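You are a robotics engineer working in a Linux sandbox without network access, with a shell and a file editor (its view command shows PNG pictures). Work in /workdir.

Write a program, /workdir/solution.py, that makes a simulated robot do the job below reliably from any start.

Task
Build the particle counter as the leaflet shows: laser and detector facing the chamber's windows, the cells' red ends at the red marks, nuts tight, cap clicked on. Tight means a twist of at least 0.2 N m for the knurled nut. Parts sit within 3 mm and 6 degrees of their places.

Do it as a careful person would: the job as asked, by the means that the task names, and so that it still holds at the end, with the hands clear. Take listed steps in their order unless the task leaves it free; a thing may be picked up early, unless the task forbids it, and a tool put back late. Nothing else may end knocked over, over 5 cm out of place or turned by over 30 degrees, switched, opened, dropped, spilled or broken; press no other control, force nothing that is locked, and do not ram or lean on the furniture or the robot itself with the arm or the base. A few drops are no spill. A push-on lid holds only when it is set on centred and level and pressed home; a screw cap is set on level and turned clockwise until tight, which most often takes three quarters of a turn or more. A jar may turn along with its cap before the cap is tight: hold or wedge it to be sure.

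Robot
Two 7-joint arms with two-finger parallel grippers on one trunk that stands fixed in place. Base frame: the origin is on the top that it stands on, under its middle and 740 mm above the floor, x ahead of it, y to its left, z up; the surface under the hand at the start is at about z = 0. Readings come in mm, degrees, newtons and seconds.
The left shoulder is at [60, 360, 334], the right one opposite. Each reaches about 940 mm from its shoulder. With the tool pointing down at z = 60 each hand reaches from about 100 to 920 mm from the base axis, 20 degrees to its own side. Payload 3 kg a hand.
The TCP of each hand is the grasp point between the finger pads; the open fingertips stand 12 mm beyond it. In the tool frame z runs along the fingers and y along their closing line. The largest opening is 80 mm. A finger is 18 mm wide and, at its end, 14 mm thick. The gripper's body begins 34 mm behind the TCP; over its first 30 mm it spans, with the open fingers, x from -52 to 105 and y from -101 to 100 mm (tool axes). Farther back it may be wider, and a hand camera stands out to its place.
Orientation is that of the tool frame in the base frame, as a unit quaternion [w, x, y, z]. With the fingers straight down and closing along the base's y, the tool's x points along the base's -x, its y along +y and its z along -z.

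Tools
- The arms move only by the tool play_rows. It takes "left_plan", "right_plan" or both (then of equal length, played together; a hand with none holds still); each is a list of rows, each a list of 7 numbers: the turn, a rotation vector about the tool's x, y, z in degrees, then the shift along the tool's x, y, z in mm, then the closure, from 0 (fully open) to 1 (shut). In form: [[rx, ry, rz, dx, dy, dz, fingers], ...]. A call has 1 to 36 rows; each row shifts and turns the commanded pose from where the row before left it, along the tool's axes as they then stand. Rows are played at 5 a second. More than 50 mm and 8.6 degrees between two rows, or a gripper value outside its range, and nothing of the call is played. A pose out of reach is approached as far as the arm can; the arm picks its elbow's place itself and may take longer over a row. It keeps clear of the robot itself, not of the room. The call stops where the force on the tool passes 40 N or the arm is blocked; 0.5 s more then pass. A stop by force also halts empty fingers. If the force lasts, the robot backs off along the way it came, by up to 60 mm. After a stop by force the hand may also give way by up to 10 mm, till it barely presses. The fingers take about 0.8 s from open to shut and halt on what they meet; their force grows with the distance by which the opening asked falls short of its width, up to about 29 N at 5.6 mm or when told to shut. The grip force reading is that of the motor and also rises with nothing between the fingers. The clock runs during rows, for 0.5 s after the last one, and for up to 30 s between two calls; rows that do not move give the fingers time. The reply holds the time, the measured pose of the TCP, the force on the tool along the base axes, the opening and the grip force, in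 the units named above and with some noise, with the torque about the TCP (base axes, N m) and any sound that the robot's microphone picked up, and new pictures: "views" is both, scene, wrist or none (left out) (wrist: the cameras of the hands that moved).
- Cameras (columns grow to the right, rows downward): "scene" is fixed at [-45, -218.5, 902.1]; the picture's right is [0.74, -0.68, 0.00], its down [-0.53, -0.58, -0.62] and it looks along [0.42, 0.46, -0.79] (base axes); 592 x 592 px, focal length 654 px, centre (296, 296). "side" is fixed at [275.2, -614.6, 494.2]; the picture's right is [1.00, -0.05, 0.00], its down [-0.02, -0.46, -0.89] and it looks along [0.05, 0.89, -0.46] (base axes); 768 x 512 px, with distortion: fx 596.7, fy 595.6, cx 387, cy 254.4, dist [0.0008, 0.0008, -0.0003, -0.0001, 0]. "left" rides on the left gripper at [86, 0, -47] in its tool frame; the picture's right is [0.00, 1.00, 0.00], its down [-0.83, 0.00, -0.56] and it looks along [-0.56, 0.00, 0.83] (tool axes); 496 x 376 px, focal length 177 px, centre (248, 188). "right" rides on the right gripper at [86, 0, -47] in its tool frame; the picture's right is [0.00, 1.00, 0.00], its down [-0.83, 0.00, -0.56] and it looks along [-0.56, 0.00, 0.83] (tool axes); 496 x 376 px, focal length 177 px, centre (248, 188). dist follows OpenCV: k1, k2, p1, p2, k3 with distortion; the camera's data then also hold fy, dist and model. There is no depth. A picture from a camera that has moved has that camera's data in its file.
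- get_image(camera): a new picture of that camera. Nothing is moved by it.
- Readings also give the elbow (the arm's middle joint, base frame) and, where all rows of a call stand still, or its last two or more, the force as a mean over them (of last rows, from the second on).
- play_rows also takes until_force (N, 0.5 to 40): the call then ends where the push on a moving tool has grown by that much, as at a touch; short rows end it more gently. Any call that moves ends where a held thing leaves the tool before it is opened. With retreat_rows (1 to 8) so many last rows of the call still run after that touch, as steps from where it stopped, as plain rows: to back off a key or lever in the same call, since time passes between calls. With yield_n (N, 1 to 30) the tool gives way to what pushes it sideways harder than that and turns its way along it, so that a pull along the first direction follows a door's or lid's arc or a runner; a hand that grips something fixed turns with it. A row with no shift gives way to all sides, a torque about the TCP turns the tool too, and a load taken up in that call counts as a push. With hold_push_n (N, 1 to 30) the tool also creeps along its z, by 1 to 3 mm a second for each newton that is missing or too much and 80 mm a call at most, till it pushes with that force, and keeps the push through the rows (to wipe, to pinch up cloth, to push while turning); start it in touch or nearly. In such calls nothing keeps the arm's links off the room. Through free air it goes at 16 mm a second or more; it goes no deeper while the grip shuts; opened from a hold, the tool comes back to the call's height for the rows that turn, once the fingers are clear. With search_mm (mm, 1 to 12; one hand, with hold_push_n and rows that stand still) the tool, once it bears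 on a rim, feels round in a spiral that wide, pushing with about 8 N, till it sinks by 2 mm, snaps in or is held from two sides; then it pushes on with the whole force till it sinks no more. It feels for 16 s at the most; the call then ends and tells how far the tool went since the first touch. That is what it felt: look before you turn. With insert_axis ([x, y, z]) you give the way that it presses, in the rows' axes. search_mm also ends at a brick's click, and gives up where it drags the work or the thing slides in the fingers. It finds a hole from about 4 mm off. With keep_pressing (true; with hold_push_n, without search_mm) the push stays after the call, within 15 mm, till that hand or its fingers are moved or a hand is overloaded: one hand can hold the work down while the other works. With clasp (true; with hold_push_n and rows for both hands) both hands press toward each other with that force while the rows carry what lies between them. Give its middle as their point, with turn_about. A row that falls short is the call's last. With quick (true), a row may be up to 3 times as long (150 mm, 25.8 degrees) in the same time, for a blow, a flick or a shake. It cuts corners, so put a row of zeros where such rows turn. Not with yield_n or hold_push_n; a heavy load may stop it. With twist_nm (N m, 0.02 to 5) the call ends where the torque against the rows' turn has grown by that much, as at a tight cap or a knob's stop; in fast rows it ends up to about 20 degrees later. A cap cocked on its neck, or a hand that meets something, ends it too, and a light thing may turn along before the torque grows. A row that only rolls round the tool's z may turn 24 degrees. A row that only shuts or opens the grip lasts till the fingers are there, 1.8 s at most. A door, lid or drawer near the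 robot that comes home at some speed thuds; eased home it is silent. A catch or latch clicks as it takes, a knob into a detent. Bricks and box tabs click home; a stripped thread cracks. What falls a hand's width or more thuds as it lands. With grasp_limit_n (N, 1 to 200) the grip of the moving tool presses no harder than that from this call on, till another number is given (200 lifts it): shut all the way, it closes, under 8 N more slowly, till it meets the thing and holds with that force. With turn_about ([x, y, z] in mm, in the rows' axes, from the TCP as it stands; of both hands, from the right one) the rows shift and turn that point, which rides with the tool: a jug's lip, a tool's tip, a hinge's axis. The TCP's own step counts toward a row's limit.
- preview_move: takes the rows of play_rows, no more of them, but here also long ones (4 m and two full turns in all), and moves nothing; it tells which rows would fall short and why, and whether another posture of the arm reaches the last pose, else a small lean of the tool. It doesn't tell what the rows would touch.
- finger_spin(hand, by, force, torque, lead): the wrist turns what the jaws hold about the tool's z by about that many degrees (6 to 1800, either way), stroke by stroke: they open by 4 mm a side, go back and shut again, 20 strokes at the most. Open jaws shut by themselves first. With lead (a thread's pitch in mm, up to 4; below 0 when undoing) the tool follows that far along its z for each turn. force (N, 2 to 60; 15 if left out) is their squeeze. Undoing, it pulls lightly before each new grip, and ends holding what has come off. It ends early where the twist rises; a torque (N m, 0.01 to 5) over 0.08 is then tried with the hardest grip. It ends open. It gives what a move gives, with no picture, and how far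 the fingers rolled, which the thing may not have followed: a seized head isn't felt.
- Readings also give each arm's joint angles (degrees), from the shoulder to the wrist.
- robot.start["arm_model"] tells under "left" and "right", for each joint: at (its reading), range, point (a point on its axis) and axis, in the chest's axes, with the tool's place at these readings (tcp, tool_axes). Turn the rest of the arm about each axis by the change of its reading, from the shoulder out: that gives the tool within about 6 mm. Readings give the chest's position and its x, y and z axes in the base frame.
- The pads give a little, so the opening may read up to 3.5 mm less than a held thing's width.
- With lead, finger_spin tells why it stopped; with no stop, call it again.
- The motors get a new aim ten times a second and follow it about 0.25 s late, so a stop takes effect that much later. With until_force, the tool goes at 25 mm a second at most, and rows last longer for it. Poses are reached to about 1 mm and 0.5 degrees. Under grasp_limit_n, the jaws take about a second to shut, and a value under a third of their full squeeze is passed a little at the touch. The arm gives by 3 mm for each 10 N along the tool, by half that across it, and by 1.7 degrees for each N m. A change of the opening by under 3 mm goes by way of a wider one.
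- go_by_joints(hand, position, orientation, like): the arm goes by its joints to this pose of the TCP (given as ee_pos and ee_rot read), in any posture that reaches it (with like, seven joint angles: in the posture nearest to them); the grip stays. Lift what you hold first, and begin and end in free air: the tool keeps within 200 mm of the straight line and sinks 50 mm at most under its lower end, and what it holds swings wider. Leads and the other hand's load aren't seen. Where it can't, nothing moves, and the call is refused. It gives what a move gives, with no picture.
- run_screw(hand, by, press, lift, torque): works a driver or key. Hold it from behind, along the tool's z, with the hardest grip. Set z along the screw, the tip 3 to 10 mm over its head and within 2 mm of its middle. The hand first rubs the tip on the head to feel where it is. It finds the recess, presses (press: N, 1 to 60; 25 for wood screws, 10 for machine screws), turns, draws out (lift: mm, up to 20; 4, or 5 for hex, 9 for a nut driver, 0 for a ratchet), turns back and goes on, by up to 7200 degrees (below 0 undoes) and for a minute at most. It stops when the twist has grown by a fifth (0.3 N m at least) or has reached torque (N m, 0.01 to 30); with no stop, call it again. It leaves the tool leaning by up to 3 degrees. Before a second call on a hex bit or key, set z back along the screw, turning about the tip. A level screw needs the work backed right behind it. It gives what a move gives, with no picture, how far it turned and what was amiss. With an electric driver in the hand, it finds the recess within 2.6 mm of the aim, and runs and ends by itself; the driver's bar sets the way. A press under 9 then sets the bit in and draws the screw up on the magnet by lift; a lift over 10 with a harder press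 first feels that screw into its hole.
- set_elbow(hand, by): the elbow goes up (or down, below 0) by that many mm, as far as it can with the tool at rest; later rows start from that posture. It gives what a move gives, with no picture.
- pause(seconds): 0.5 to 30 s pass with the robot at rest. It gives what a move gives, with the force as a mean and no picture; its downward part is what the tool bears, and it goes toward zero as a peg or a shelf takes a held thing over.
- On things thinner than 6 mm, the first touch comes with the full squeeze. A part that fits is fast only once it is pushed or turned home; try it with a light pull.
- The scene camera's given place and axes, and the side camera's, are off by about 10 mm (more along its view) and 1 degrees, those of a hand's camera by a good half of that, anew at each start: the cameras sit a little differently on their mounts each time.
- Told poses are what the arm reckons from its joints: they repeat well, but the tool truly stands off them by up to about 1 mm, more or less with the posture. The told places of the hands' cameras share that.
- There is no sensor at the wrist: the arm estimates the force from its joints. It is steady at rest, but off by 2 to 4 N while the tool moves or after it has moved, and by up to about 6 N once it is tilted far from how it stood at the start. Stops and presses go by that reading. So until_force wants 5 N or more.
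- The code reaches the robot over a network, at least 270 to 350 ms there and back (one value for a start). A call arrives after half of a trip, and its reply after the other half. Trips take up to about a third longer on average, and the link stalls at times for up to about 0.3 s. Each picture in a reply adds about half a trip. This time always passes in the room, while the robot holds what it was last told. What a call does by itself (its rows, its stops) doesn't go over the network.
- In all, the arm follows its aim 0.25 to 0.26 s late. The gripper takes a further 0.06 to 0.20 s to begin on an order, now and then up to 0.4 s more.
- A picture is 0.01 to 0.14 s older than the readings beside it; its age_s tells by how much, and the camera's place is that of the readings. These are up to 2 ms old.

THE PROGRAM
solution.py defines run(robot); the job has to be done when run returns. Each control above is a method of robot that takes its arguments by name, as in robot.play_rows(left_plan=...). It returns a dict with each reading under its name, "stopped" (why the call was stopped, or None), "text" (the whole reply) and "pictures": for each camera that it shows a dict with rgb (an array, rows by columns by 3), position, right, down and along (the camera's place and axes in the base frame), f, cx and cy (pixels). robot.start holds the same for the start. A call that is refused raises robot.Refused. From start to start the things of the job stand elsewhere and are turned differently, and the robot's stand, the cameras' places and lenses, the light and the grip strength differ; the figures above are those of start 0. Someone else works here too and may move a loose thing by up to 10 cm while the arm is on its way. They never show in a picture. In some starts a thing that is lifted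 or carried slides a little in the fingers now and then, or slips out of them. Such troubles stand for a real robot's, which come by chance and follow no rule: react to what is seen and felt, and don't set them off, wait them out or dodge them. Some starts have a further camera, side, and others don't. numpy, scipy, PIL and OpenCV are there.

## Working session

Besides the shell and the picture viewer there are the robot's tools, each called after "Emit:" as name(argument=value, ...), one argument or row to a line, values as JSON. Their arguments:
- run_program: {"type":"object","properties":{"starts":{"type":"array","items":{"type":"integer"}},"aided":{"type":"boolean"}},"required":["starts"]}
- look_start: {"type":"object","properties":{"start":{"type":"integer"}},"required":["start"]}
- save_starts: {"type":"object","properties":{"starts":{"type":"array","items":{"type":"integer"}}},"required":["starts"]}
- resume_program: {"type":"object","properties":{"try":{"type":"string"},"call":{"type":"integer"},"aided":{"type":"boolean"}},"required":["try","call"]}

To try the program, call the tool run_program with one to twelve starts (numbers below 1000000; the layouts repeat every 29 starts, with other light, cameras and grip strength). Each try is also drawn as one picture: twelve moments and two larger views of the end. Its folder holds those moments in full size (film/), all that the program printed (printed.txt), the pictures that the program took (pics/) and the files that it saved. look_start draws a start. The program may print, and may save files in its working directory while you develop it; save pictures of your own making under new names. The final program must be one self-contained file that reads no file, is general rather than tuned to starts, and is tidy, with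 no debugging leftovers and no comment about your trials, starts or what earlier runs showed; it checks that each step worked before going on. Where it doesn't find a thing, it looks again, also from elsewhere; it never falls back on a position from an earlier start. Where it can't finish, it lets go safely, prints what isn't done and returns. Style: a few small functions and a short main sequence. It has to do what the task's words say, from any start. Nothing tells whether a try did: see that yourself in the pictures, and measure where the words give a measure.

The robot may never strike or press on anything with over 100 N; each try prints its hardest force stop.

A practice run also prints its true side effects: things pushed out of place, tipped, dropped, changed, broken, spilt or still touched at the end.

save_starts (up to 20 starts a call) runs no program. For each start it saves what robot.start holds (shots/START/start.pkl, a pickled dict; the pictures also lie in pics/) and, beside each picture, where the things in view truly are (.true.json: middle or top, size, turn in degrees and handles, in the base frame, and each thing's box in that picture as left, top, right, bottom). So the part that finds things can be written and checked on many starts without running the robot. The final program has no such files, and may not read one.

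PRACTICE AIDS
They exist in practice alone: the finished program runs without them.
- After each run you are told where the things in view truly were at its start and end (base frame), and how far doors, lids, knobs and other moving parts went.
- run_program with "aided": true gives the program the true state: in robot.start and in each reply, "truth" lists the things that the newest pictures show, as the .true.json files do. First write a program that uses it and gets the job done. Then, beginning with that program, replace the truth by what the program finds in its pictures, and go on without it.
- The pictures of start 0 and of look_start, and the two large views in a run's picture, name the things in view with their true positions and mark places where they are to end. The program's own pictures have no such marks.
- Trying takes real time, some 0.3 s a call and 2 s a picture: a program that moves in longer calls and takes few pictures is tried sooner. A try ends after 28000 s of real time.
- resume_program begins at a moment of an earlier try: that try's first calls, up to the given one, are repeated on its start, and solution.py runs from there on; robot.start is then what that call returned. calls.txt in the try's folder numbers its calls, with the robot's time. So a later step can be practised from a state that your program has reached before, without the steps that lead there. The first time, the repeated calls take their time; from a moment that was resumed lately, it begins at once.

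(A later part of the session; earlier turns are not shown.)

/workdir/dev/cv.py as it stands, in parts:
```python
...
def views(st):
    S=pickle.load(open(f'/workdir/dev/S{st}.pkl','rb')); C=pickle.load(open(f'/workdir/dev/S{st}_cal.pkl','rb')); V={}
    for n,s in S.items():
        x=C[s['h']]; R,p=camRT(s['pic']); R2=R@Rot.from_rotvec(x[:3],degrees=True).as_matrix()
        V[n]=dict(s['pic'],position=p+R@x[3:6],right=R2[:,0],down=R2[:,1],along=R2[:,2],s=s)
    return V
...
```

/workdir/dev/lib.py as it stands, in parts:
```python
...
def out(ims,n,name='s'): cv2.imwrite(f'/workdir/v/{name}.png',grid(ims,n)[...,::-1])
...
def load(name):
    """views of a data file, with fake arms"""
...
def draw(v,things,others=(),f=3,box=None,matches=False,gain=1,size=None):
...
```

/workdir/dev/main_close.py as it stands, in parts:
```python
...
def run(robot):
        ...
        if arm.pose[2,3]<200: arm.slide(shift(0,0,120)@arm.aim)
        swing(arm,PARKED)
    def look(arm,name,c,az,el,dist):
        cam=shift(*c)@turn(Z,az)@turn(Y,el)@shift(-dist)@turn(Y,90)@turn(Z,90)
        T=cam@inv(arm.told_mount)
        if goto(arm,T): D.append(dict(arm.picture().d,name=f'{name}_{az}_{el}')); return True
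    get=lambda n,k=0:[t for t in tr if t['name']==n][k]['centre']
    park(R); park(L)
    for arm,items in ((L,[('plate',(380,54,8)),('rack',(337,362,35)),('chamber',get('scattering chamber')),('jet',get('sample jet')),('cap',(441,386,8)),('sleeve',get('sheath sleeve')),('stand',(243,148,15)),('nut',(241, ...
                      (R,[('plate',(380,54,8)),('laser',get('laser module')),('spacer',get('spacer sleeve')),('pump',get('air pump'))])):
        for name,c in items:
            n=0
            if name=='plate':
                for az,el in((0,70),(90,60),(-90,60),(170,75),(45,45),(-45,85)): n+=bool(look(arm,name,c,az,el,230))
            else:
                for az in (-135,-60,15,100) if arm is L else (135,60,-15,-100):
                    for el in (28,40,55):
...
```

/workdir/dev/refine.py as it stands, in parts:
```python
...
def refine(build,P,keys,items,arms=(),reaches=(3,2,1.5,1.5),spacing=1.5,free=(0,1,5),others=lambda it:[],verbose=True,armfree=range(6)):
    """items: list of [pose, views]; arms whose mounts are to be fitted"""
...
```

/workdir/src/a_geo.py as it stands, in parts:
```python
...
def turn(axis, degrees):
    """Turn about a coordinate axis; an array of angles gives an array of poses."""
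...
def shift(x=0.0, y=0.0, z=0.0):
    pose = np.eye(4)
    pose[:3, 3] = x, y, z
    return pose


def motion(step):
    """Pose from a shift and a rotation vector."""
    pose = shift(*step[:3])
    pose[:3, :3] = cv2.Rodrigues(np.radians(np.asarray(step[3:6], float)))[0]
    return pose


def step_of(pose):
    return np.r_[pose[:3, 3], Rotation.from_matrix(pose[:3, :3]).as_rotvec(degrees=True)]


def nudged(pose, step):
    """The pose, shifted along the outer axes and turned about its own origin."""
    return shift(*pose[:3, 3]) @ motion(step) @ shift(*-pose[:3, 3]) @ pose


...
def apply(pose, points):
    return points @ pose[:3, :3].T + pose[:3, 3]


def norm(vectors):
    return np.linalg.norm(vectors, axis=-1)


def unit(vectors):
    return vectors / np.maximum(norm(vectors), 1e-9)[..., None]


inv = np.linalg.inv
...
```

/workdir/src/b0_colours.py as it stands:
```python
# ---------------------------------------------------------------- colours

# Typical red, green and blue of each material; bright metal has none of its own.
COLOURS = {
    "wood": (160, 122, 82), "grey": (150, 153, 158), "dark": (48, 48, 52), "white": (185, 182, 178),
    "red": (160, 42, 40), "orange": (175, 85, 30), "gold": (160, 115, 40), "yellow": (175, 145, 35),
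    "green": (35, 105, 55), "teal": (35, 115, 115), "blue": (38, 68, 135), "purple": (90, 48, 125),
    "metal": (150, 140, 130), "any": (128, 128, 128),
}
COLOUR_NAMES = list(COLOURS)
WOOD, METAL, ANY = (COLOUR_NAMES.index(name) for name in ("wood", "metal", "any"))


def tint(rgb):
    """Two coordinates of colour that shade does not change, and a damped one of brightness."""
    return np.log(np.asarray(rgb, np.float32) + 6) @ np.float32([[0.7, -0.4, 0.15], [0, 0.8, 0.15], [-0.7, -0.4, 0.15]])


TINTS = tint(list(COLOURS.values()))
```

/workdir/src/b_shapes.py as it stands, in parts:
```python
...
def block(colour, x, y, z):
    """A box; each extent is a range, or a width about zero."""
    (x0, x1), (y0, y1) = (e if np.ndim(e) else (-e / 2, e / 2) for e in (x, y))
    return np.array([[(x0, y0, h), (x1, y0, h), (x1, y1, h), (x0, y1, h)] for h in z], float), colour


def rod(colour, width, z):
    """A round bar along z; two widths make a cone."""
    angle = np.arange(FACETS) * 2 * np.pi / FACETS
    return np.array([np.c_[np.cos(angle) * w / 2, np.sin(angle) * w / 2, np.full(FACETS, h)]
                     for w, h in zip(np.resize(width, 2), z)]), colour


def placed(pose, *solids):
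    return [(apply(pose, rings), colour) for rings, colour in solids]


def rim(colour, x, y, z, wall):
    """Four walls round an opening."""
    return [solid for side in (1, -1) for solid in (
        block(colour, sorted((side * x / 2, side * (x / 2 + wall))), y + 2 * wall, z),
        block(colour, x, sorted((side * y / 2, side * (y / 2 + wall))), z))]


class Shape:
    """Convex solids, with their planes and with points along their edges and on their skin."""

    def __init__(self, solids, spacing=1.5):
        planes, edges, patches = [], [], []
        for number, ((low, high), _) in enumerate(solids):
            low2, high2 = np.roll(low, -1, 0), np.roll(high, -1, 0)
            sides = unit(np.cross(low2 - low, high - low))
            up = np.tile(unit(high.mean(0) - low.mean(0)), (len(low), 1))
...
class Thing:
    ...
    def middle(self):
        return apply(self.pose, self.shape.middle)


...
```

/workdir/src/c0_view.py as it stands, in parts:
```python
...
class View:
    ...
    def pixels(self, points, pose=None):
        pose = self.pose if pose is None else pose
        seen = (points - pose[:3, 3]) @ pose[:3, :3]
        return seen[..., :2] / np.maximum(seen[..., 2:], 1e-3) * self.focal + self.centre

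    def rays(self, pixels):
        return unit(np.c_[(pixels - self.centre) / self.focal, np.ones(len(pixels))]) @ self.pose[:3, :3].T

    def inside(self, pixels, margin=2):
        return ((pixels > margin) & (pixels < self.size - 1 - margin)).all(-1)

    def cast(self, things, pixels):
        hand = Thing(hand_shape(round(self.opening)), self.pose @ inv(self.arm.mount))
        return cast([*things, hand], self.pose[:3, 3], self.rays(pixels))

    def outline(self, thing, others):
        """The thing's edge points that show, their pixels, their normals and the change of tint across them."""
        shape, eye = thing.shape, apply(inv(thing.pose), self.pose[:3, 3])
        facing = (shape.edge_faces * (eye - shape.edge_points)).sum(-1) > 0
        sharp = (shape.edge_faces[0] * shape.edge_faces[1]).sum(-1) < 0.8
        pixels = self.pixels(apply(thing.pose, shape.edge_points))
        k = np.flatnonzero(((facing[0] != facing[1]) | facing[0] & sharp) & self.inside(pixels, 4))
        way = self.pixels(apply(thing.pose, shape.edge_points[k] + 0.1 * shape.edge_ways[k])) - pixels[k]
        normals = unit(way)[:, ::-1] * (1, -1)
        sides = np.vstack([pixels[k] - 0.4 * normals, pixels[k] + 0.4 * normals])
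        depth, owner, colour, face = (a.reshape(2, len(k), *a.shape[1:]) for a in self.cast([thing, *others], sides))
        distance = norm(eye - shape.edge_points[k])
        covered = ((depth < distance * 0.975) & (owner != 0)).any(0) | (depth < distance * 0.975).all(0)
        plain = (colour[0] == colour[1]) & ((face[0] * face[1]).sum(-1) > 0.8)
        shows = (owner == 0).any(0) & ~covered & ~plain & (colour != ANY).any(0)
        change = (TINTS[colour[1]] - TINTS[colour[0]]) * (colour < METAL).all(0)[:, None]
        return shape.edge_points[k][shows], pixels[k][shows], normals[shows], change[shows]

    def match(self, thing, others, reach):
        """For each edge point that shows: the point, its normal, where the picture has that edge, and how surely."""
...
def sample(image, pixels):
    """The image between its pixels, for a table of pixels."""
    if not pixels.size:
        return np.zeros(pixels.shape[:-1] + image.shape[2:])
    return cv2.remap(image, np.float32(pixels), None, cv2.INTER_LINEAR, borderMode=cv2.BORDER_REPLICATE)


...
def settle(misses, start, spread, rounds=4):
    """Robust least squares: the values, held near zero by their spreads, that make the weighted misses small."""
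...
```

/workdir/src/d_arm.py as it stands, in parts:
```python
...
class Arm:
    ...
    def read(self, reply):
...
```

View /workdir/v/s.png

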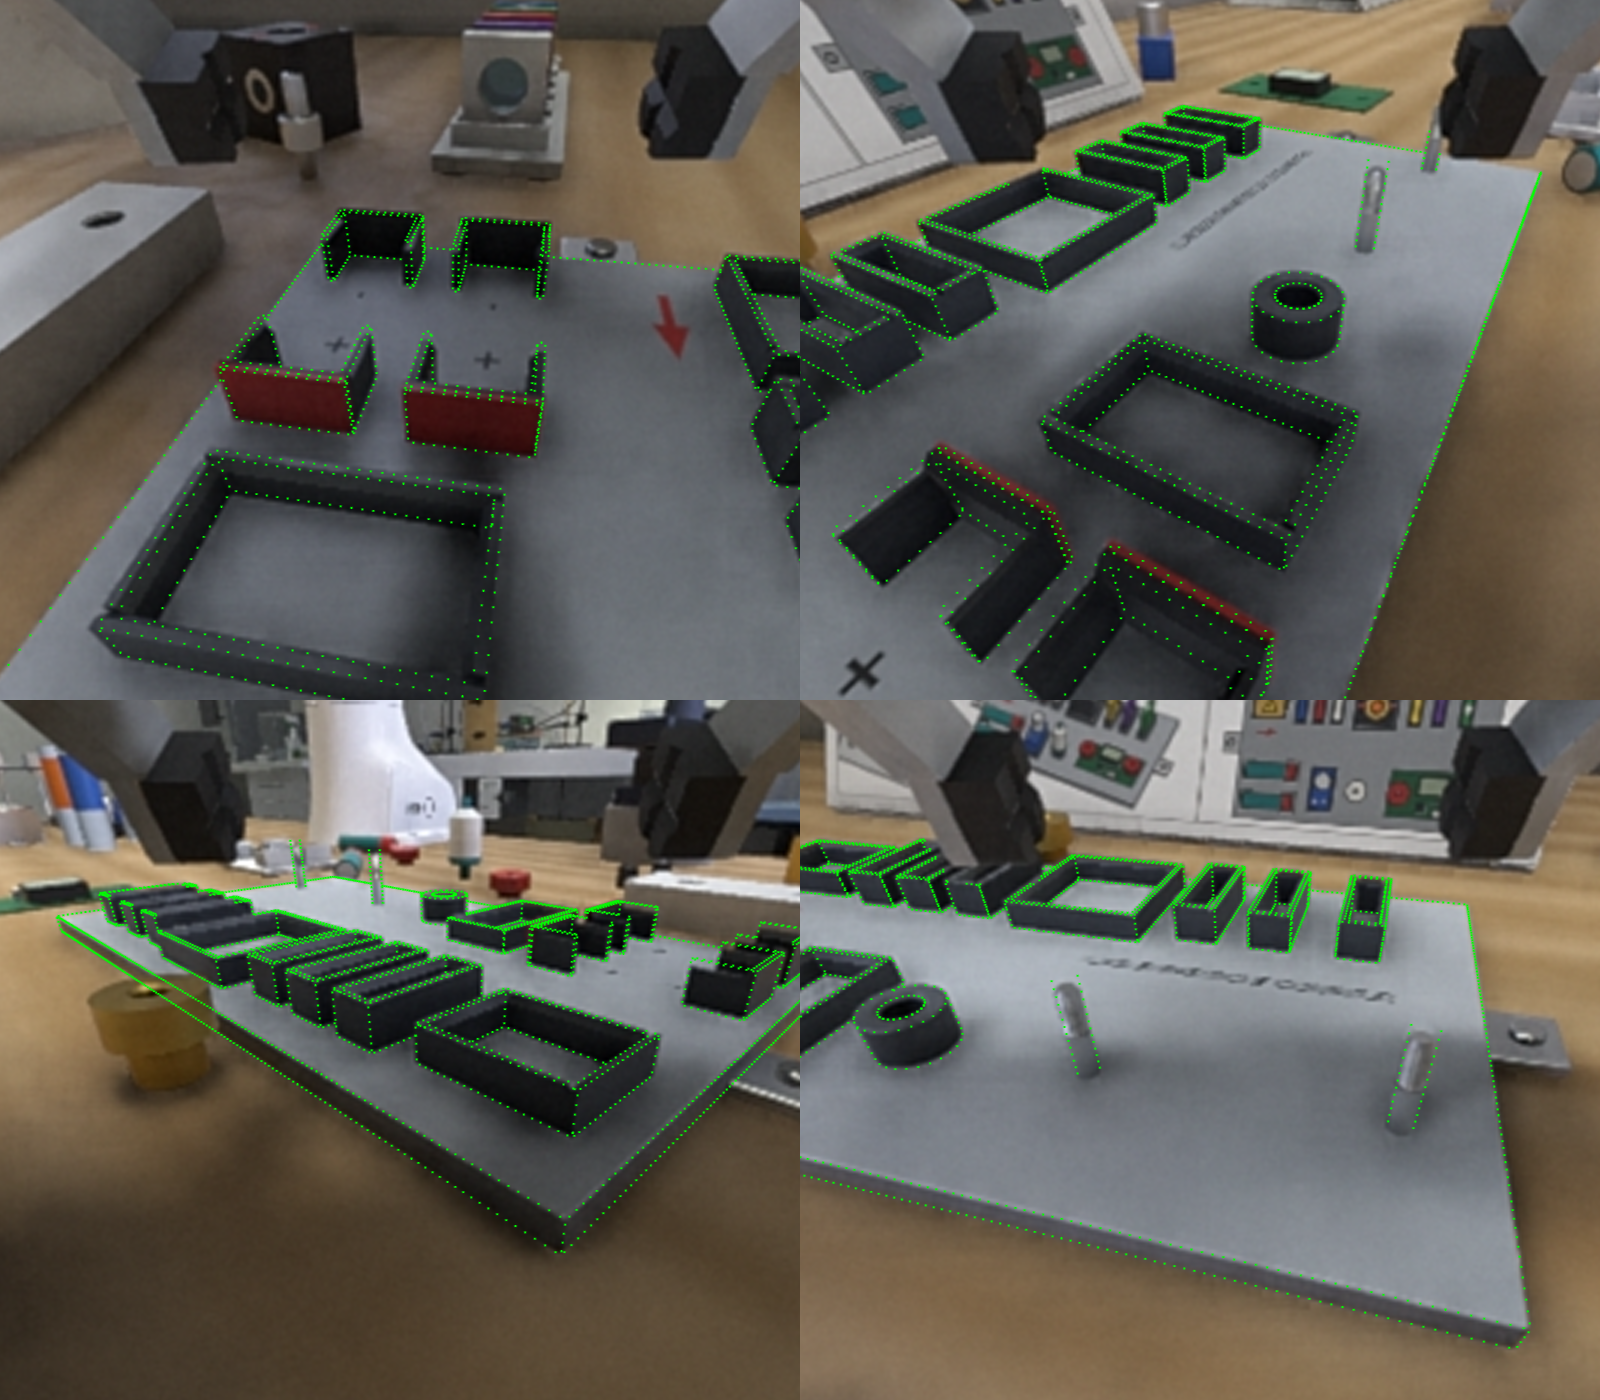

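```bash
cd /workdir && python - <<'E'
s=open('src/b_shapes.py').read()
old=s[s.index('def rim('):s.index('class Shape')]
new='''def wall(colour, length, inner, z, thickness=2.5, bevel=1.5):
    """A wall along x whose inner face, at y = inner, leans back toward the top."""
    rings, _ = block(colour, length, (inner, inner + thickness), z)
    rings[1, :2, Y] += bevel
    return rings, colour


def socket(colour, x, y, z, thickness=2.5, bevel=1.5):
    """Four walls round an opening."""
    return [solid for k, (a, b) in enumerate([(x, y), (y, x)] * 2)
            for solid in placed(turn(Z, 90 * k), wall(colour, a + 2 * thickness, b / 2, z, thickness, bevel))]


'''
s=s.replace(old,new); open('src/b_shapes.py','w').write(s)
s=open('src/c0_view.py').read()
s=s.replace('plain = (colour[0] == colour[1]) & ((face[0] * face[1]).sum(-1) > 0.8)','plain = (colour[0] == colour[1]) & (((face[0] * face[1]).sum(-1) > 0.8) | (colour[0] == DARK))')
open('src/c0_view.py','w').write(s)
s=open('src/b0_colours.py').read()
s=s.replace('WOOD, METAL, ANY = (COLOUR_NAMES.index(name) for name in ("wood", "metal", "any"))','WOOD, DARK, METAL, ANY = (COLOUR_NAMES.index(name) for name in ("wood", "dark", "metal", "any"))')
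open('src/b0_colours.py','w').write(s)
E
cat > dev/m_plate.py <<'E'
exec(open('/workdir/dev/refine.py').read())
def plate(P):
    g=type('g',(),P); w=g.wall; k=(w,g.bev); c=g.cl
    S=[block('grey',(-g.X,g.X),(-g.Y,g.Y),(g.B,g.T))]
    S+=placed(shift(g.lx,g.ly),*socket('dark',26+c,g.ll+c,(g.T,g.lh),*k))
    S+=placed(shift(g.cx,g.cy),*socket('dark',44+c,44+c,(g.T,g.ch),*k))
    for i in range(6): S+=placed(shift(g.sx,P[f's{i}']),*socket('dark',34+g.scl,8+g.scl,(g.T,g.sh),*k))
    S+=placed(shift(g.px,g.py),*socket('dark',44+c,24+c,(g.T,g.ph),*k))
    S+=placed(shift(g.rx,g.ry),rod('dark',g.rd,(g.T,g.rh)),rod('any',g.ri,(g.rh,g.rh+.05)))
    for y in(g.t0,g.t1): S+=placed(shift(g.tx,y),rod('metal',g.td,(g.T,g.th)))
    for x in(g.b0,g.b1):
        S+=placed(shift(x,g.by),block('red',g.bw+2*w,(-g.bl-w-g.red,-g.bl-w),(g.T,g.rdh)),wall('dark',g.bw+2*w,g.bl,(g.T,g.bh),*k),*placed(turn(Z,180),wall('dark',g.bw+2*w,g.bl,(g.T,g.bh),*k)),
            *[q for s in(90,-90) for e in(1,-1) for q in placed(turn(Z,s),wall('dark',sorted((e*(g.bl+w),e*g.bi)),g.bw/2,(g.T,g.bh),*k))])
    return S
P=dict(X=84,Y=150,B=0,T=8,wall=2.5,bev=1.5,cl=.8,scl=.8,lx=49,ly=118,ll=36,lh=18,cx=49,cy=-11,ch=18,sx=49,sh=21,s0=78,s1=56,s2=34,s3=-56,s4=-82,s5=-112,px=-44,py=40,ph=17,rx=-44,ry=-2,rd=21.5,rh=19.5,ri=11,tx=-44,t0=-52,t1=-128,td=5.6,th=35,b0=-26,b1=-62,by=107,bw=19,bl=33,bi=19,bh=22,red=1,rdh=21)
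if __name__=='__main__':
    V,arms,st=load('C9'); L=arms['left']; R=arms['right']
    _,T,L.correction,R.correction=pickle.load(open('/workdir/dev/plate9.pkl','rb'))
    far=[v for v in V if v.name.startswith('plate')]; near=[v for v in V if v.name[:2] in('pA','pB','pC','pD','pE')]
    items=[[t,[v for v in far if v.arm is a]] for t,a in zip(T,(L,R))]
    refine(plate,P,[],items,[L,R],(6,4,3,2,2),3,free=(0,1,2,5),verbose=0)
    items[0][1]+=near
    sh=refine(plate,P,[k for k in P if k!='T'],items,[L,R],(3,2,2,1.5,1.5,1.5),2,free=(0,1,2,5))
    for it,a in zip(items,(L,R)): print(step_of(it[0]),step_of(a.correction),a.bias)
    pickle.dump((P,[it[0] for it in items],L.correction,R.correction),open('/workdir/dev/plate9.pkl','wb'))
    for it in items:
        for v in it[1]:
            j=[[it[0],[v]]]; pts,nor,tg,tr=v.match(Thing(sh,it[0]),[],1.5); r=((v.pixels(apply(it[0],pts))-tg)*nor).sum(1)[tr>.3]
            refine(plate,P,[],j,[],(1.5,),2,free=range(6),verbose=0); d=j[0][0]@inv(it[0])
            print(v.name,'med %.2f'%np.median(abs(r)),step_of(inv(v.pose)@d@v.pose))
    th=Thing(sh,items[1][0])
    out([draw(v,[th],f=2) for v in items[1][1][:2]],2)
E
python dev/m_plate.py
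```

```text
reach 3 n 46585 med 0.289 in 0.68 step 0.89
reach 2 n 54874 med 0.300 in 0.68 step 0.31
reach 2 n 54687 med 0.300 in 0.68 step 0.13
reach 1.5 n 53556 med 0.292 in 0.70 step 0.12
reach 1.5 n 53642 med 0.294 in 0.70 step 0.07
reach 1.5 n 53553 med 0.295 in 0.70 step 0.04
{'X': 83.71, 'Y': 149.67, 'B': 0.12, 'wall': 2.58, 'bev': 2.26, 'cl': 1.1, 'scl': 1.27, 'lx': 49.2, 'ly': 117.89, 'll': 36.26, 'lh': 17.83, 'cx': 49.19, 'cy': -11.12, 'ch': 17.73, 'sx': 49.21, 'sh': 20.19, 's0': 77.74, 's1': 55.76, 's2': 33.78, 's3': -56.06, 's4': -82.03, 's5': -112.11, 'px': -43.77, 'py': 39.83, 'ph': 16.54, 'rx': -43.88, 'ry': -2.08, 'rd': 21.48, 'rh': 19.56, 'ri': 11.09, 'tx': -43.87, 't0': -52.16, 't1': -128.25, 'td': 5.7, 'th': 35.0, 'b0': -25.92, 'b1': -61.82, 'by': 106.99, 'bw': 19.45, 'bl': 33.5, 'bi': 19.05, 'bh': 20.93, 'red': 1.24, 'rdh': 22.33}
[370.71  50.42  -0.05   0.     0.     0.05] [ 0.51 -5.97 -7.88  0.03 -0.13  0.53] [-0.88 -0.43  0.19]
[370.49  50.38   1.01   0.     0.     0.86] [  3.94   0.9  -25.82   0.07   0.42  -0.64] [ 0.67 -0.19  1.03]
plate_0_70 med 0.22 [ 0.42  0.37 -0.04  0.12 -0.04  0.05]
plate_90_60 med 0.25 [-0.75 -0.77  0.08 -0.2   0.12  0.07]
plate_-90_60 med 0.20 [ 0.75 -0.45  0.25 -0.09 -0.18 -0.1 ]
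plate_170_75 med 0.21 [ 0.3  -0.45  0.32 -0.09 -0.07 -0.02]
plate_45_45 med 0.22 [-0.13  0.67 -0.25  0.14  0.06  0.12]
plate_-45_85 med 0.23 [ 0.3  -0.21  0.34 -0.03 -0.06 -0.03]
pA_100_40 med 0.38 [ 0.02 -0.62 -0.37 -0.36  0.06  0.  ]
pA_0_85 med 0.30 [ 0.52  0.15  0.31 -0.   -0.11  0.04]
pB_-60_40 med 0.24 [-0.02  0.2  -0.08  0.03  0.   -0.02]
pB_0_85 med 0.41 [-0.33 -0.21  0.11 -0.01  0.11  0.03]
pC_-135_28 med 0.28 [-0.52  0.6   0.06  0.26  0.24  0.07]
pC_-60_28 med 0.22 [ 0.03 -0.12  0.12 -0.01 -0.06  0.08]
pC_15_40 med 0.21 [ 0.15  0.19 -0.19  0.07 -0.02  0.03]
pC_100_28 med 0.39 [ 0.36 -0.16 -0.29 -0.07 -0.15 -0.14]
pC_0_85 med 0.29 [-0.36  0.08  0.09  0.03  0.1   0.  ]
pD_-135_28 med 0.29 [ 0.34  0.18 -0.29  0.05 -0.13 -0.06]
pD_-60_40 med 0.35 [ 0.13  0.13 -0.08  0.11  0.03 -0.03]
pD_15_40 med 0.44 [-0.15 -0.5  -0.16 -0.23  0.04 -0.04]
pD_100_40 med 0.43 [-0.06 -0.47 -0.25 -0.07  0.03  0.07]
pE_15_28 med 0.36 [-0.11 -0.08 -0.28 -0.11  0.04  0.01]
pE_0_85 med 0.27 [-0.26  0.21  0.17  0.05  0.04 -0.  ]
plate_0_70 med 0.24 [-0.43  0.77 -0.32  0.13  0.07  0.02]
plate_90_60 med 0.28 [-0.87  0.2   0.08  0.05  0.19  0.11]
plate_-90_60 med 0.48 [ 2.07 -1.05 -0.05 -0.28 -0.3  -0.2 ]
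plate_170_75 med 0.29 [-1.75  0.32 -0.2   0.03  0.28  0.08]
plate_45_45 med 0.37 [ 0.56  1.48 -0.23  0.39 -0.07  0.02]
plate_-45_85 med 0.34 [-0.61  0.6   0.06  0.19  0.06 -0.04]
```

View /workdir/v/s.png

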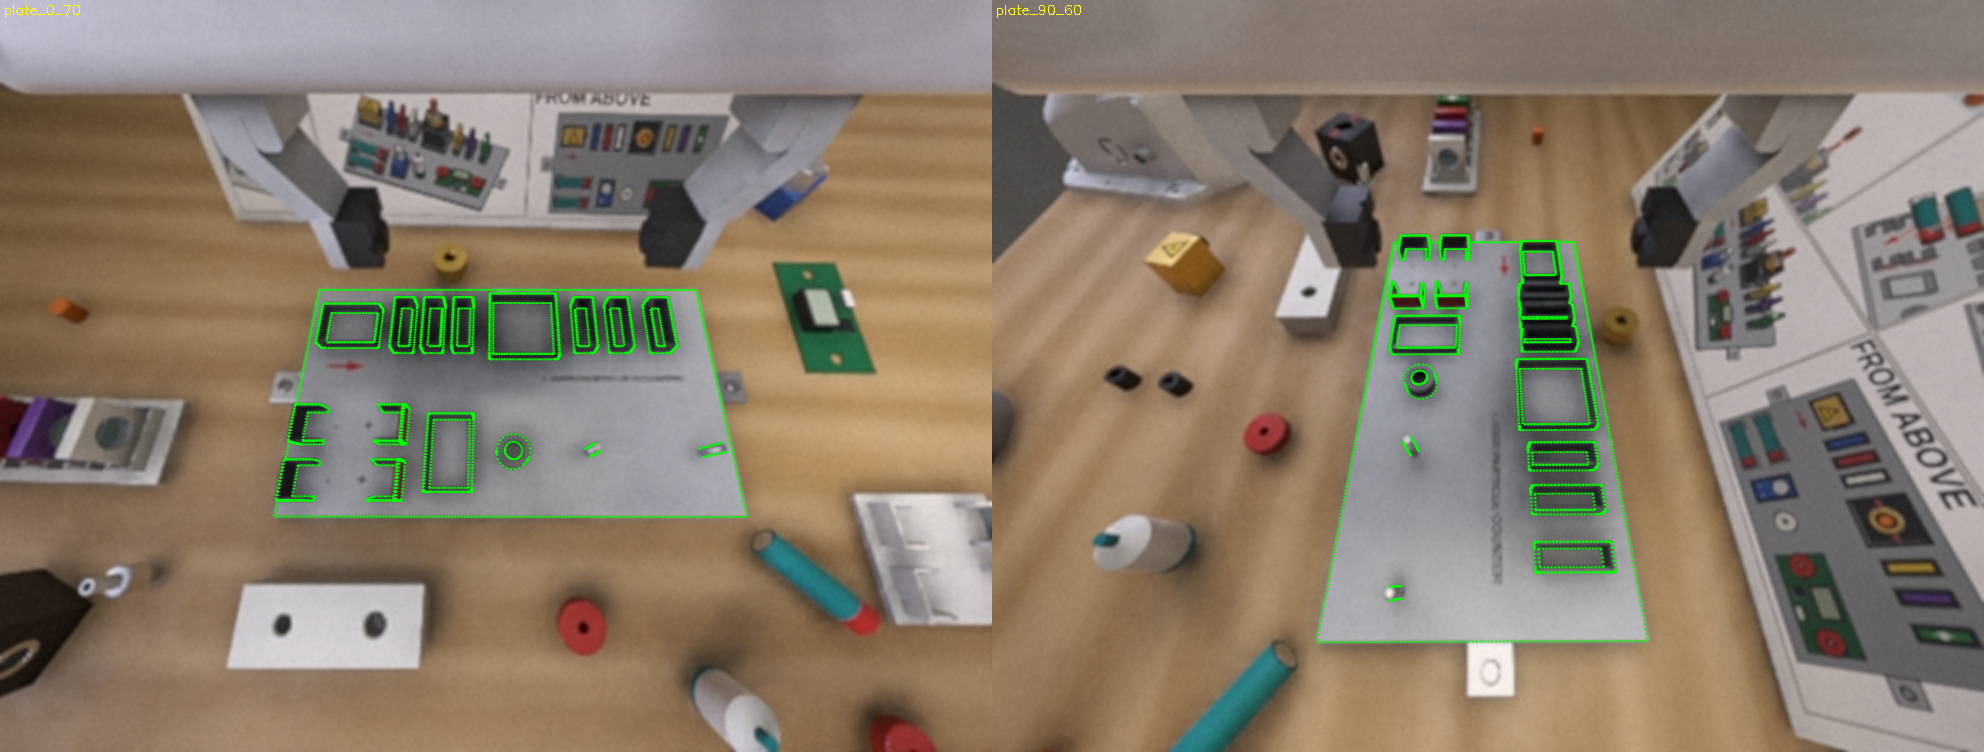

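```bash
cd /workdir
cat > src/b1_kit.py <<'E'
# ---------------------------------------------------------------- the kit
# The base plate's axes are about the robot's: x away from it, y to its left. Each part is
# described as it sits in the finished counter, with its origin under its middle.

DECK = 8
SEATS = {
    "chamber": (49, -11, DECK), "laser": (49, 118, DECK),
    "white": (49, 34, DECK), "red": (49, 56, DECK), "blue": (49, 78, DECK),
    "green": (49, -112, DECK), "purple": (49, -82, DECK), "yellow": (49, -56, DECK),
    "sleeve": (49, -11, 43), "jet": (49, -11, 52), "cap": (49, -11, 80),
    "cell 1": (-26, 107, DECK), "cell 2": (-62, 107, DECK),
    "spacer 1": (-44, -52, DECK), "spacer 2": (-44, -128, DECK),
    "capsule": (-44, -2, 10), "pump": (-44, 40, DECK), "board": (-44, -90, 22),
    "nut 1": (-44, -52, 24), "nut 2": (-44, -128, 24),
}
LENSES = ["yellow", "blue", "green", "red", "purple", "white"]


def base_plate():
    def at(name, *solids):
        return placed(shift(*SEATS[name][:2]), *solids)

    solids = [block("grey", 167.6, 299.5, (0, DECK))]
    for name, x, y, top in [("laser", 27, 37.3, 17.8), ("chamber", 45, 45, 17.8), ("pump", 45, 25, 16.5),
                            *[(lens, 35.2, 9.2, 20.2) for lens in LENSES]]:
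        solids += at(name, *socket("dark", x, y, (DECK, top)))
    solids += at("capsule", rod("dark", 21.5, (DECK, 19.5)), rod("any", 11, (19.5, 19.6)))
    end = [wall("dark", 24.5, 33.5, (DECK, 21)), *placed(turn(Z, 90), wall("dark", (19, 36), 9.7, (DECK, 21))),
           *placed(turn(Z, -90), wall("dark", (-36, -19), 9.7, (DECK, 21)))]
    for k in "12":
        solids += at("cell " + k, *end, *placed(turn(Z, 180), *end), block("red", 24.5, (-37.3, -36), (DECK, 22.3)))
        solids += at("spacer " + k, rod("metal", 5.8, (DECK, 35)))
    return solids


SLAB = Shape(base_plate()[:1], 4)
PLATE = Shape(base_plate(), 3)


E
mv src/b_shapes.py src/b05_shapes.py; mv src/b0_colours.py src/b00_colours.py; sed -i 's/thickness=2.5, bevel=1.5/thickness=2.5, bevel=2.2/g' src/b05_shapes.py
cat > src/c1_find.py <<'E'
# ---------------------------------------------------------------- finding things

def calibrate(arm, views, plate_pose):
    """Finds how the camera truly sits on the hand, from views of the base plate; gives the plate's pose."""
    values = np.zeros(10)

    def placing(values):
        return motion(values[:6]), nudged(plate_pose, [*values[6:9], 0, 0, values[9]])

    def misses(values):
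        correction, pose = placing(values)
        return joined((view.pixels(apply(pose, points), view.pose @ inv(arm.correction) @ correction), *found)
                      for view, (points, *found) in matches)

    for shape, reach in [(SLAB, 24), (SLAB, 16), (SLAB, 8), (SLAB, 4), (PLATE, 4), (PLATE, 2.5), (PLATE, 1.5)]:
        arm.correction, pose = placing(values)
        matches = [(view, view.match(Thing(shape, pose), [], reach)) for view in views]
        values = settle(misses, values, [6, 6, 12, 0.6, 0.6, 0.6, 30, 30, 1, 5])
    arm.correction, pose = placing(values)
    return pose


def joined(matches):
    """Misses across the edges, and their weights, from (pixels, normals, found pixels, trust) of several views."""
    pixels, normals, found, trust = map(np.concatenate, zip(*matches))
    return ((pixels - found) * normals).sum(1), trust


def find_plate(views):
    """The grey slab with wood all round it."""
    x, y = np.meshgrid(np.arange(100, 700, 4.0), np.arange(-600, 800, 4.0))
    grey = seen = 0
    for view in views:
        pixels = view.pixels(np.stack([x, y, 0 * x + DECK], -1))
        shows = view.inside(pixels) & (pixels[..., 1] < 0.75 * view.size[1])
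        grey, seen = grey + shows * (norm(sample(view.tints, pixels)[..., :2]) < TINTS[WOOD, 0] / 2), seen + shows
    grey = (grey + 0.005) / (seen + 0.01)
    inner, outer = ndimage.uniform_filter(grey, (75, 42)), ndimage.uniform_filter(grey, (87, 54))
    score = inner - (outer * 87 * 54 - inner * 75 * 42) / (87 * 54 - 75 * 42)
    k = np.argmax(score)
    return shift(x.flat[k], y.flat[k]), score.flat[k]


E
cat > dev/t_cal.py <<'E'
exec(open('/workdir/dev/lib.py').read())
C={}
for n in sys.argv[1:]:
    V,arms,st=load(n); C[n]={}
    F=[v for v in V if v.name in('first','b0','rb0','plate_0_70')]
    P0,sc=find_plate(F); print(n,P0[:2,3],round(sc,2))
    for h,a in arms.items():
        W=[v for v in V if v.arm is a and v.name.rstrip('0123456789') in('cal','b','rb') or v.arm is a and v.name[:2] in('pl','pA','pB','pC','pD','pE','to','bo') and v.name[:5]!='board']
        t=time.time(); T=calibrate(a,W,P0); th=Thing(PLATE,T)
        r,w=joined((v.pixels(apply(T,m[0])),*m[1:]) for v in W for m in [v.match(th,[],1.5)])
        print('  ',h,len(W),step_of(T)[[0,1,2,5]],step_of(a.correction),'med %.2f trust %.2f'%(np.median(abs(r[w>.3])),w.mean()),'%.1fs'%(time.time()-t))
        C[n][h]=(T,a.correction)
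pickle.dump(C,open('/workdir/dev/cal.pkl','wb'))
E
python dev/t_cal.py D3 D8 D9 D20 D24 D28 S19 S13 C9
```

```text
D3 [368. 344.] 0.89
   left 4 [371.1  350.3   -0.06  -0.01] [-2.64  0.87 -9.5  -0.49  0.38  0.35] med 0.24 trust 0.81 0.4s
   right 4 [370.61 350.17  -0.    -0.19] [-1.33  2.    4.9   0.15  0.28  0.2 ] med 0.26 trust 0.76 0.4s
D8 [368.  44.] 0.84
   left 4 [371.26  49.97   0.02   0.1 ] [1.8  0.41 0.97 0.23 0.31 0.05] med 0.25 trust 0.75 0.5s
   right 4 [370.78  49.49  -0.02   0.34] [ 4.38  1.65  5.7  -0.29  0.23 -0.32] med 0.30 trust 0.68 0.6s
D9 [380.  36.] 0.84
   left 4 [371.01  50.13   0.05   0.52] [-0.46 -5.45 -8.13  0.09  0.19  0.14] med 0.25 trust 0.74 0.6s
   right 4 [370.17  50.42  -0.06   0.12] [  5.99  -0.09 -24.65   0.02   0.05  -0.01] med 0.32 trust 0.69 0.6s
D20 [368. -48.] 0.87
   left 4 [371.02 -49.94  -0.17   0.37] [ 3.41 10.73  1.47  0.49  0.05  0.01] med 0.26 trust 0.67 0.6s
   right 4 [371.05 -49.81  -0.1    0.35] [-2.96  3.59  2.56  0.68 -0.14 -0.  ] med 0.29 trust 0.69 0.5s
D24 [372. -48.] 0.83
   left 4 [370.37 -50.4   -0.2    0.23] [ 2.45  5.56 -2.8   0.27  0.18  0.05] med 0.30 trust 0.65 0.7s
   right 4 [371.13 -50.25   0.19  -0.14] [-2.4  -6.49 -2.55 -0.18 -0.2  -0.15] med 0.35 trust 0.59 0.5s
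D28 [372. -44.] 0.88
   left 4 [371.02 -50.1   -0.08   0.18] [-5.07  5.69 -3.29 -0.07 -0.06  0.16] med 0.28 trust 0.67 0.5s
   right 4 [370.82 -50.27  -0.09   0.18] [-4.16  3.42 -4.88  0.37  0.06  0.1 ] med 0.26 trust 0.74 0.6s
S19 [376.  48.] 0.85
   left 13 [371.62  49.17  -0.16  -0.02] [ 1.74 -0.95  2.87  0.48 -0.26  0.46] med 0.36 trust 0.72 1.3s
   right 4 [370.93  49.78  -0.52  -0.07] [ 3.22 -5.33  4.78  0.3   0.48  0.06] med 0.30 trust 0.77 0.5s
S13 [368.   0.] 0.88
   left 4 [371.06   0.24   0.26  -0.29] [ 3.26  5.92 -4.88 -0.1  -0.03  0.2 ] med 0.24 trust 0.74 0.6s
   right 4 [370.92   0.38  -0.2   -0.04] [-1.59  0.26  3.08 -0.12 -0.4   0.18] med 0.26 trust 0.70 0.5s
C9 [376.  48.] 0.84
   left 21 [370.84  50.37   0.02   0.03] [ 0.58 -5.91 -8.02  0.03 -0.15  0.53] med 0.29 trust 0.74 2.6s
   right 6 [370.63  50.33   0.83   0.76] [  4.09   0.95 -25.68   0.09   0.38  -0.56] med 0.31 trust 0.68 0.8s
```

```bash
cd /workdir && cat >> dev/lib.py <<'E'
_cache={}
def data(n):
    if n not in _cache:
        V,arms,st=load(n); C=pickle.load(open('/workdir/dev/cal.pkl','rb'))[n]; T0=shift(*C['left'][0][:2,3])
        for h,a in arms.items(): a.correction=C[h][1]; a.told_offset=a.bias+T0[:3,3]-C[h][0][:3,3]
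        st=st or pickle.load(open(f'/workdir/shots/{n[1:]}/start.pkl','rb'))
        tr=st.get('truth')
        if tr is None:
            import json; tr={}
            for f in glob.glob(f'/workdir/shots/{n[1:]}/**/*.true.json',recursive=True):
                j=json.load(open(f)); j=j if isinstance(j,list) else j.get('things')
                for t in j: tr[t['name'],tuple(t['centre'])]=t
            tr=list(tr.values())
        _cache[n]=V,T0,tr
    return _cache[n]
def crop(v,c,mm,size=300,gain=1):
    d=norm(np.array(c)-v.pose[:3,3]); cam=v.pose.copy(); z=unit(np.array(c)-cam[:3,3]); x=unit(np.cross(z,[0,0,1.])); y=np.cross(z,x)
    g=(np.arange(size)+.5-size/2)*mm/size; Pp=np.array(c)+g[None,:,None]*x+g[:,None,None]*y
    im=cv2.remap(np.ascontiguousarray(v.raw),np.float32(v.pixels(Pp)),None,cv2.INTER_CUBIC); im=np.clip(im*float(gain),0,255).astype('u1')
    cv2.putText(im,f'{v.name} {d:.0f}',(3,14),0,.45,(255,255,0),1); return im,(np.array(c),x,y,mm/size)
def nearest(V,c,n,pad=15):
    W=[v for v in V if v.inside(v.pixels(np.array(c,float)),pad) and v.cast([],v.pixels(np.array([c],float)))[1][0]<0]
    return sorted(W,key=lambda v:norm(np.array(c)-v.pose[:3,3]))[:n]
def over(v,things,mm,size=300,gain=1,others=()):
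    c=things[0].middle; im,(c,x,y,s)=crop(v,c,mm,size,gain); z=np.cross(x,y)
    for t in things:
        pts=apply(t.pose,v.outline(t,[o for o in (*things,*others) if o is not t])[0])-v.pose[:3,3]; pts=pts*(((c-v.pose[:3,3])@z)/(pts@z))[:,None]+v.pose[:3,3]-c
        for p in np.c_[pts@x,pts@y]/s+size/2-.5: cv2.circle(im,tuple((p*16).round().astype(int)),6,(0,255,0),-1,cv2.LINE_AA,4)
    return im
E
cat > dev/t1.py <<'E'
exec(open('/workdir/dev/lib.py').read())
ims=[]
def tc(n,name,k=0): return [t for t in data(n)[2] if t['name']==name][k]['centre']
for n,c,mm,k in [('S19',tc('S19','sample jet'),60,2),('S13',tc('S13','sample jet'),60,2),('S19',tc('S19','exhaust capsule'),80,2),('S13',tc('S13','scattering chamber'),90,3),('C9',(277,-214,8),110,2),('C9',(241,13,7),50,3),('C9',tc('C9','battery cell',1),90,1),('S13',tc('S13','aperture plate'),200,2)]:
    for v in nearest(data(n)[0],c,k): ims.append(crop(v,c,mm,gain=1.2)[0])
V=data('S19')[0]
for v in V:
    if v.name in('board','board2'): ims.append(v.raw[::-1,::-1][113:263,173:323].repeat(2,0).repeat(2,1))
V=data('S13')[0]
for v in V:
    if v.name in('board2',): ims.append(v.raw[::-1,::-1][113:263,173:323].repeat(2,0).repeat(2,1))
out(ims,5)
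E
python dev/t1.py
```

```text
(no output)
```

View /workdir/v/s.png

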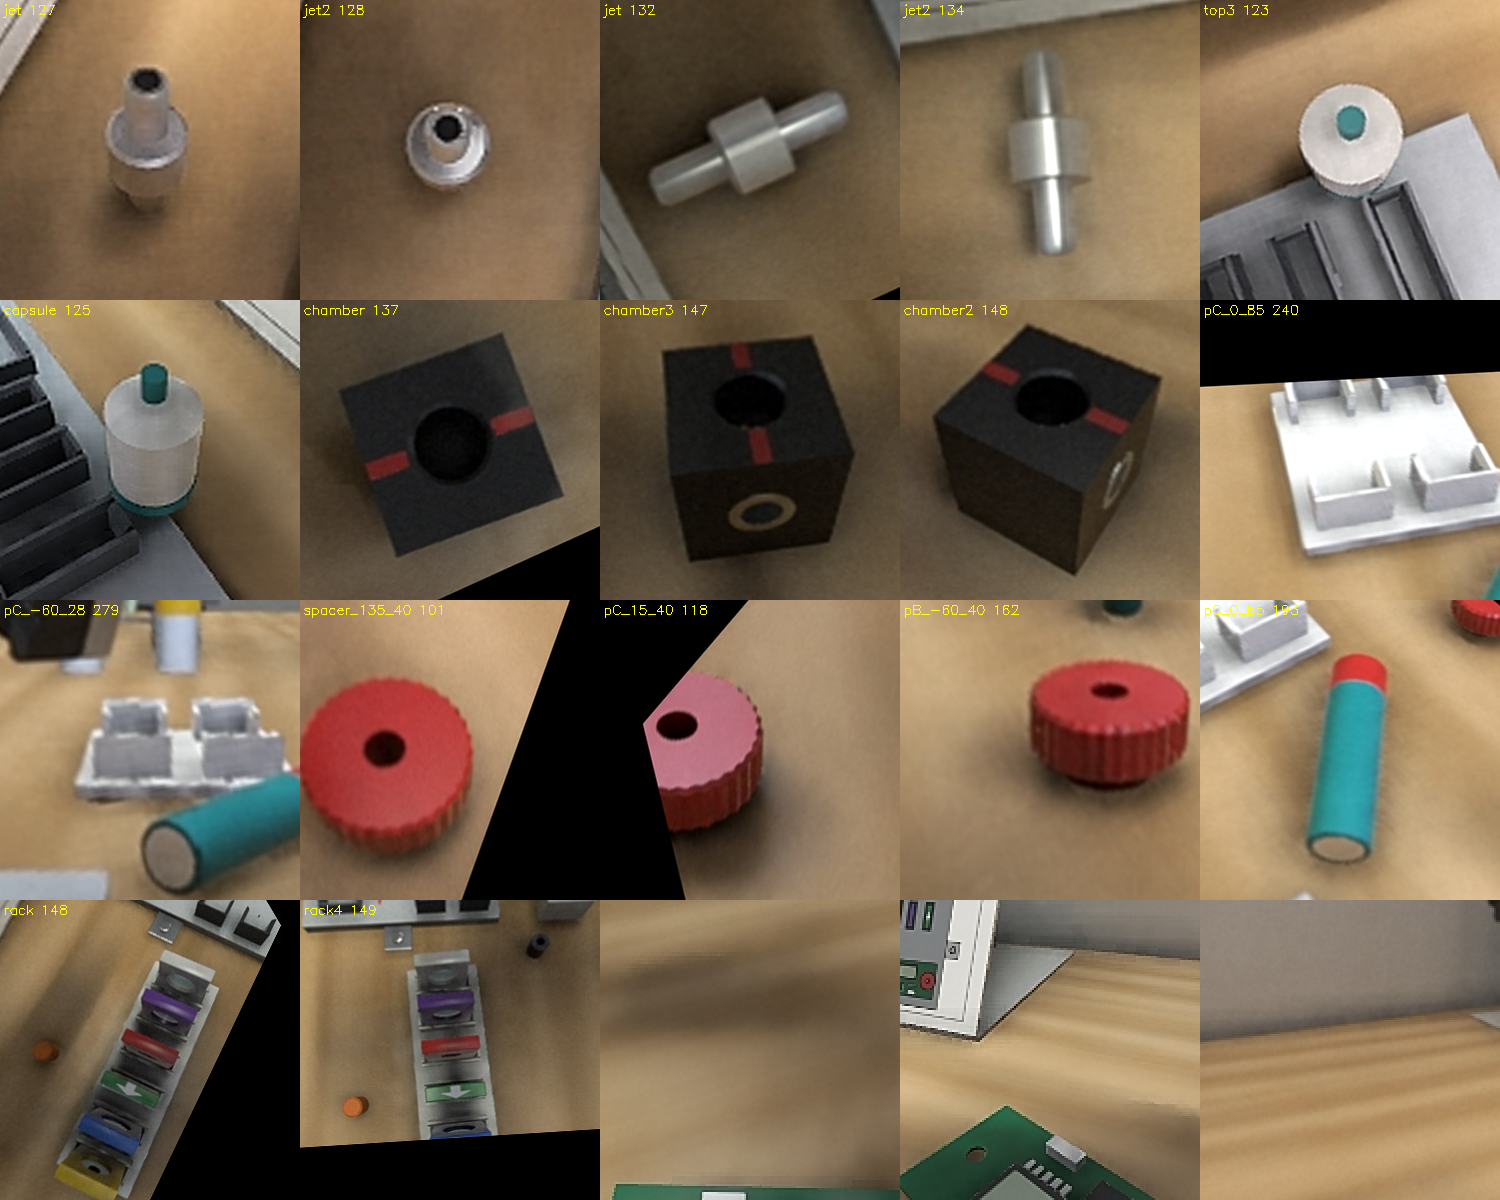

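```bash
cd /workdir && cat > dev/t1.py <<'E'
exec(open('/workdir/dev/lib.py').read())
ims=[]
def onz(v,p,z):
    r=v.rays(np.array([p],float))[0]; o=v.pose[:3,3]; return o+r*(z-o[2])/r[2]
for n in('S19','S13','C9'):
    V=data(n)[0]
    v=[v for v in V if v.name in('board','board2','plate_0_70')][0]
    m=(norm(v.tints[...,:2]-TINTS[8,:2])<.3); lab,k=ndimage.label(m); big=np.argmax(np.bincount(lab.ravel())[1:])+1
    c=np.mean([onz(v,p[::-1],2) for p in np.argwhere(lab==big)[::20]],0); print(n,c)
    for v in nearest(V,c,2,30): ims.append(crop(v,c,125,500,gain=1.2)[0])
out(ims,3)
E
python dev/t1.py
```

```text
S19 [ 484.42 -246.91    2.  ]Traceback (most recent call last):
  File "/workdir/dev/t1.py", line 8, in <module>
    m=(norm(v.tints[...,:2]-TINTS[8,:2])<.3); lab,k=ndimage.label(m); big=np.argmax(np.bincount(lab.ravel())[1:])+1
                                                                          ~~~~~~~~~^^^^^^^^^^^^^^^^^^^^^^^^^^^^^^
    return _wrapfunc(a, 'argmax', axis=axis, out=out, **kwds)
    return bound(*args, **kwds)
ValueError: attempt to get argmax of an empty sequence
```

View /workdir/v/s.png

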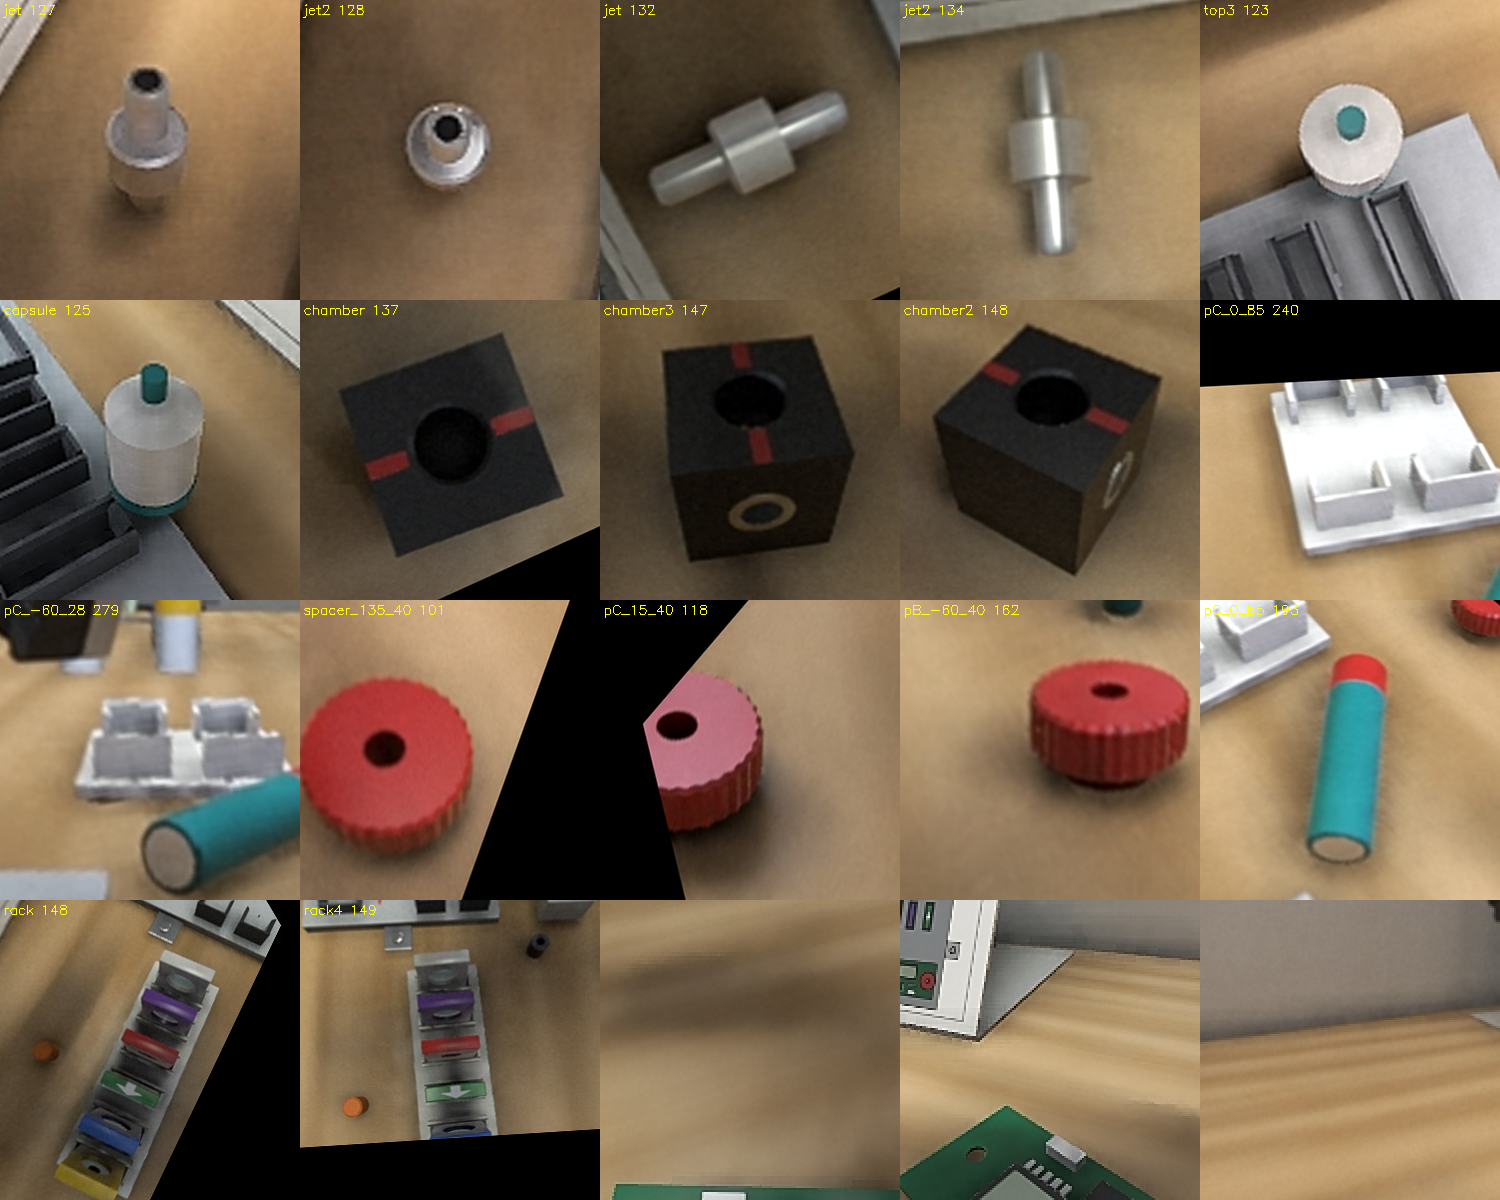

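```bash
cd /workdir && sed -i "s/('S19','S13','C9')/('S19','C9')/; s/nearest(V,c,2,30)/nearest(V,c,3,30)/; s/125,500/125,420/" dev/t1.py && rm v/s.png && python dev/t1.py
```

```text
S19 [ 484.42 -246.91    2.  ]
C9 [ 426.76 -196.35    2.  ]
```

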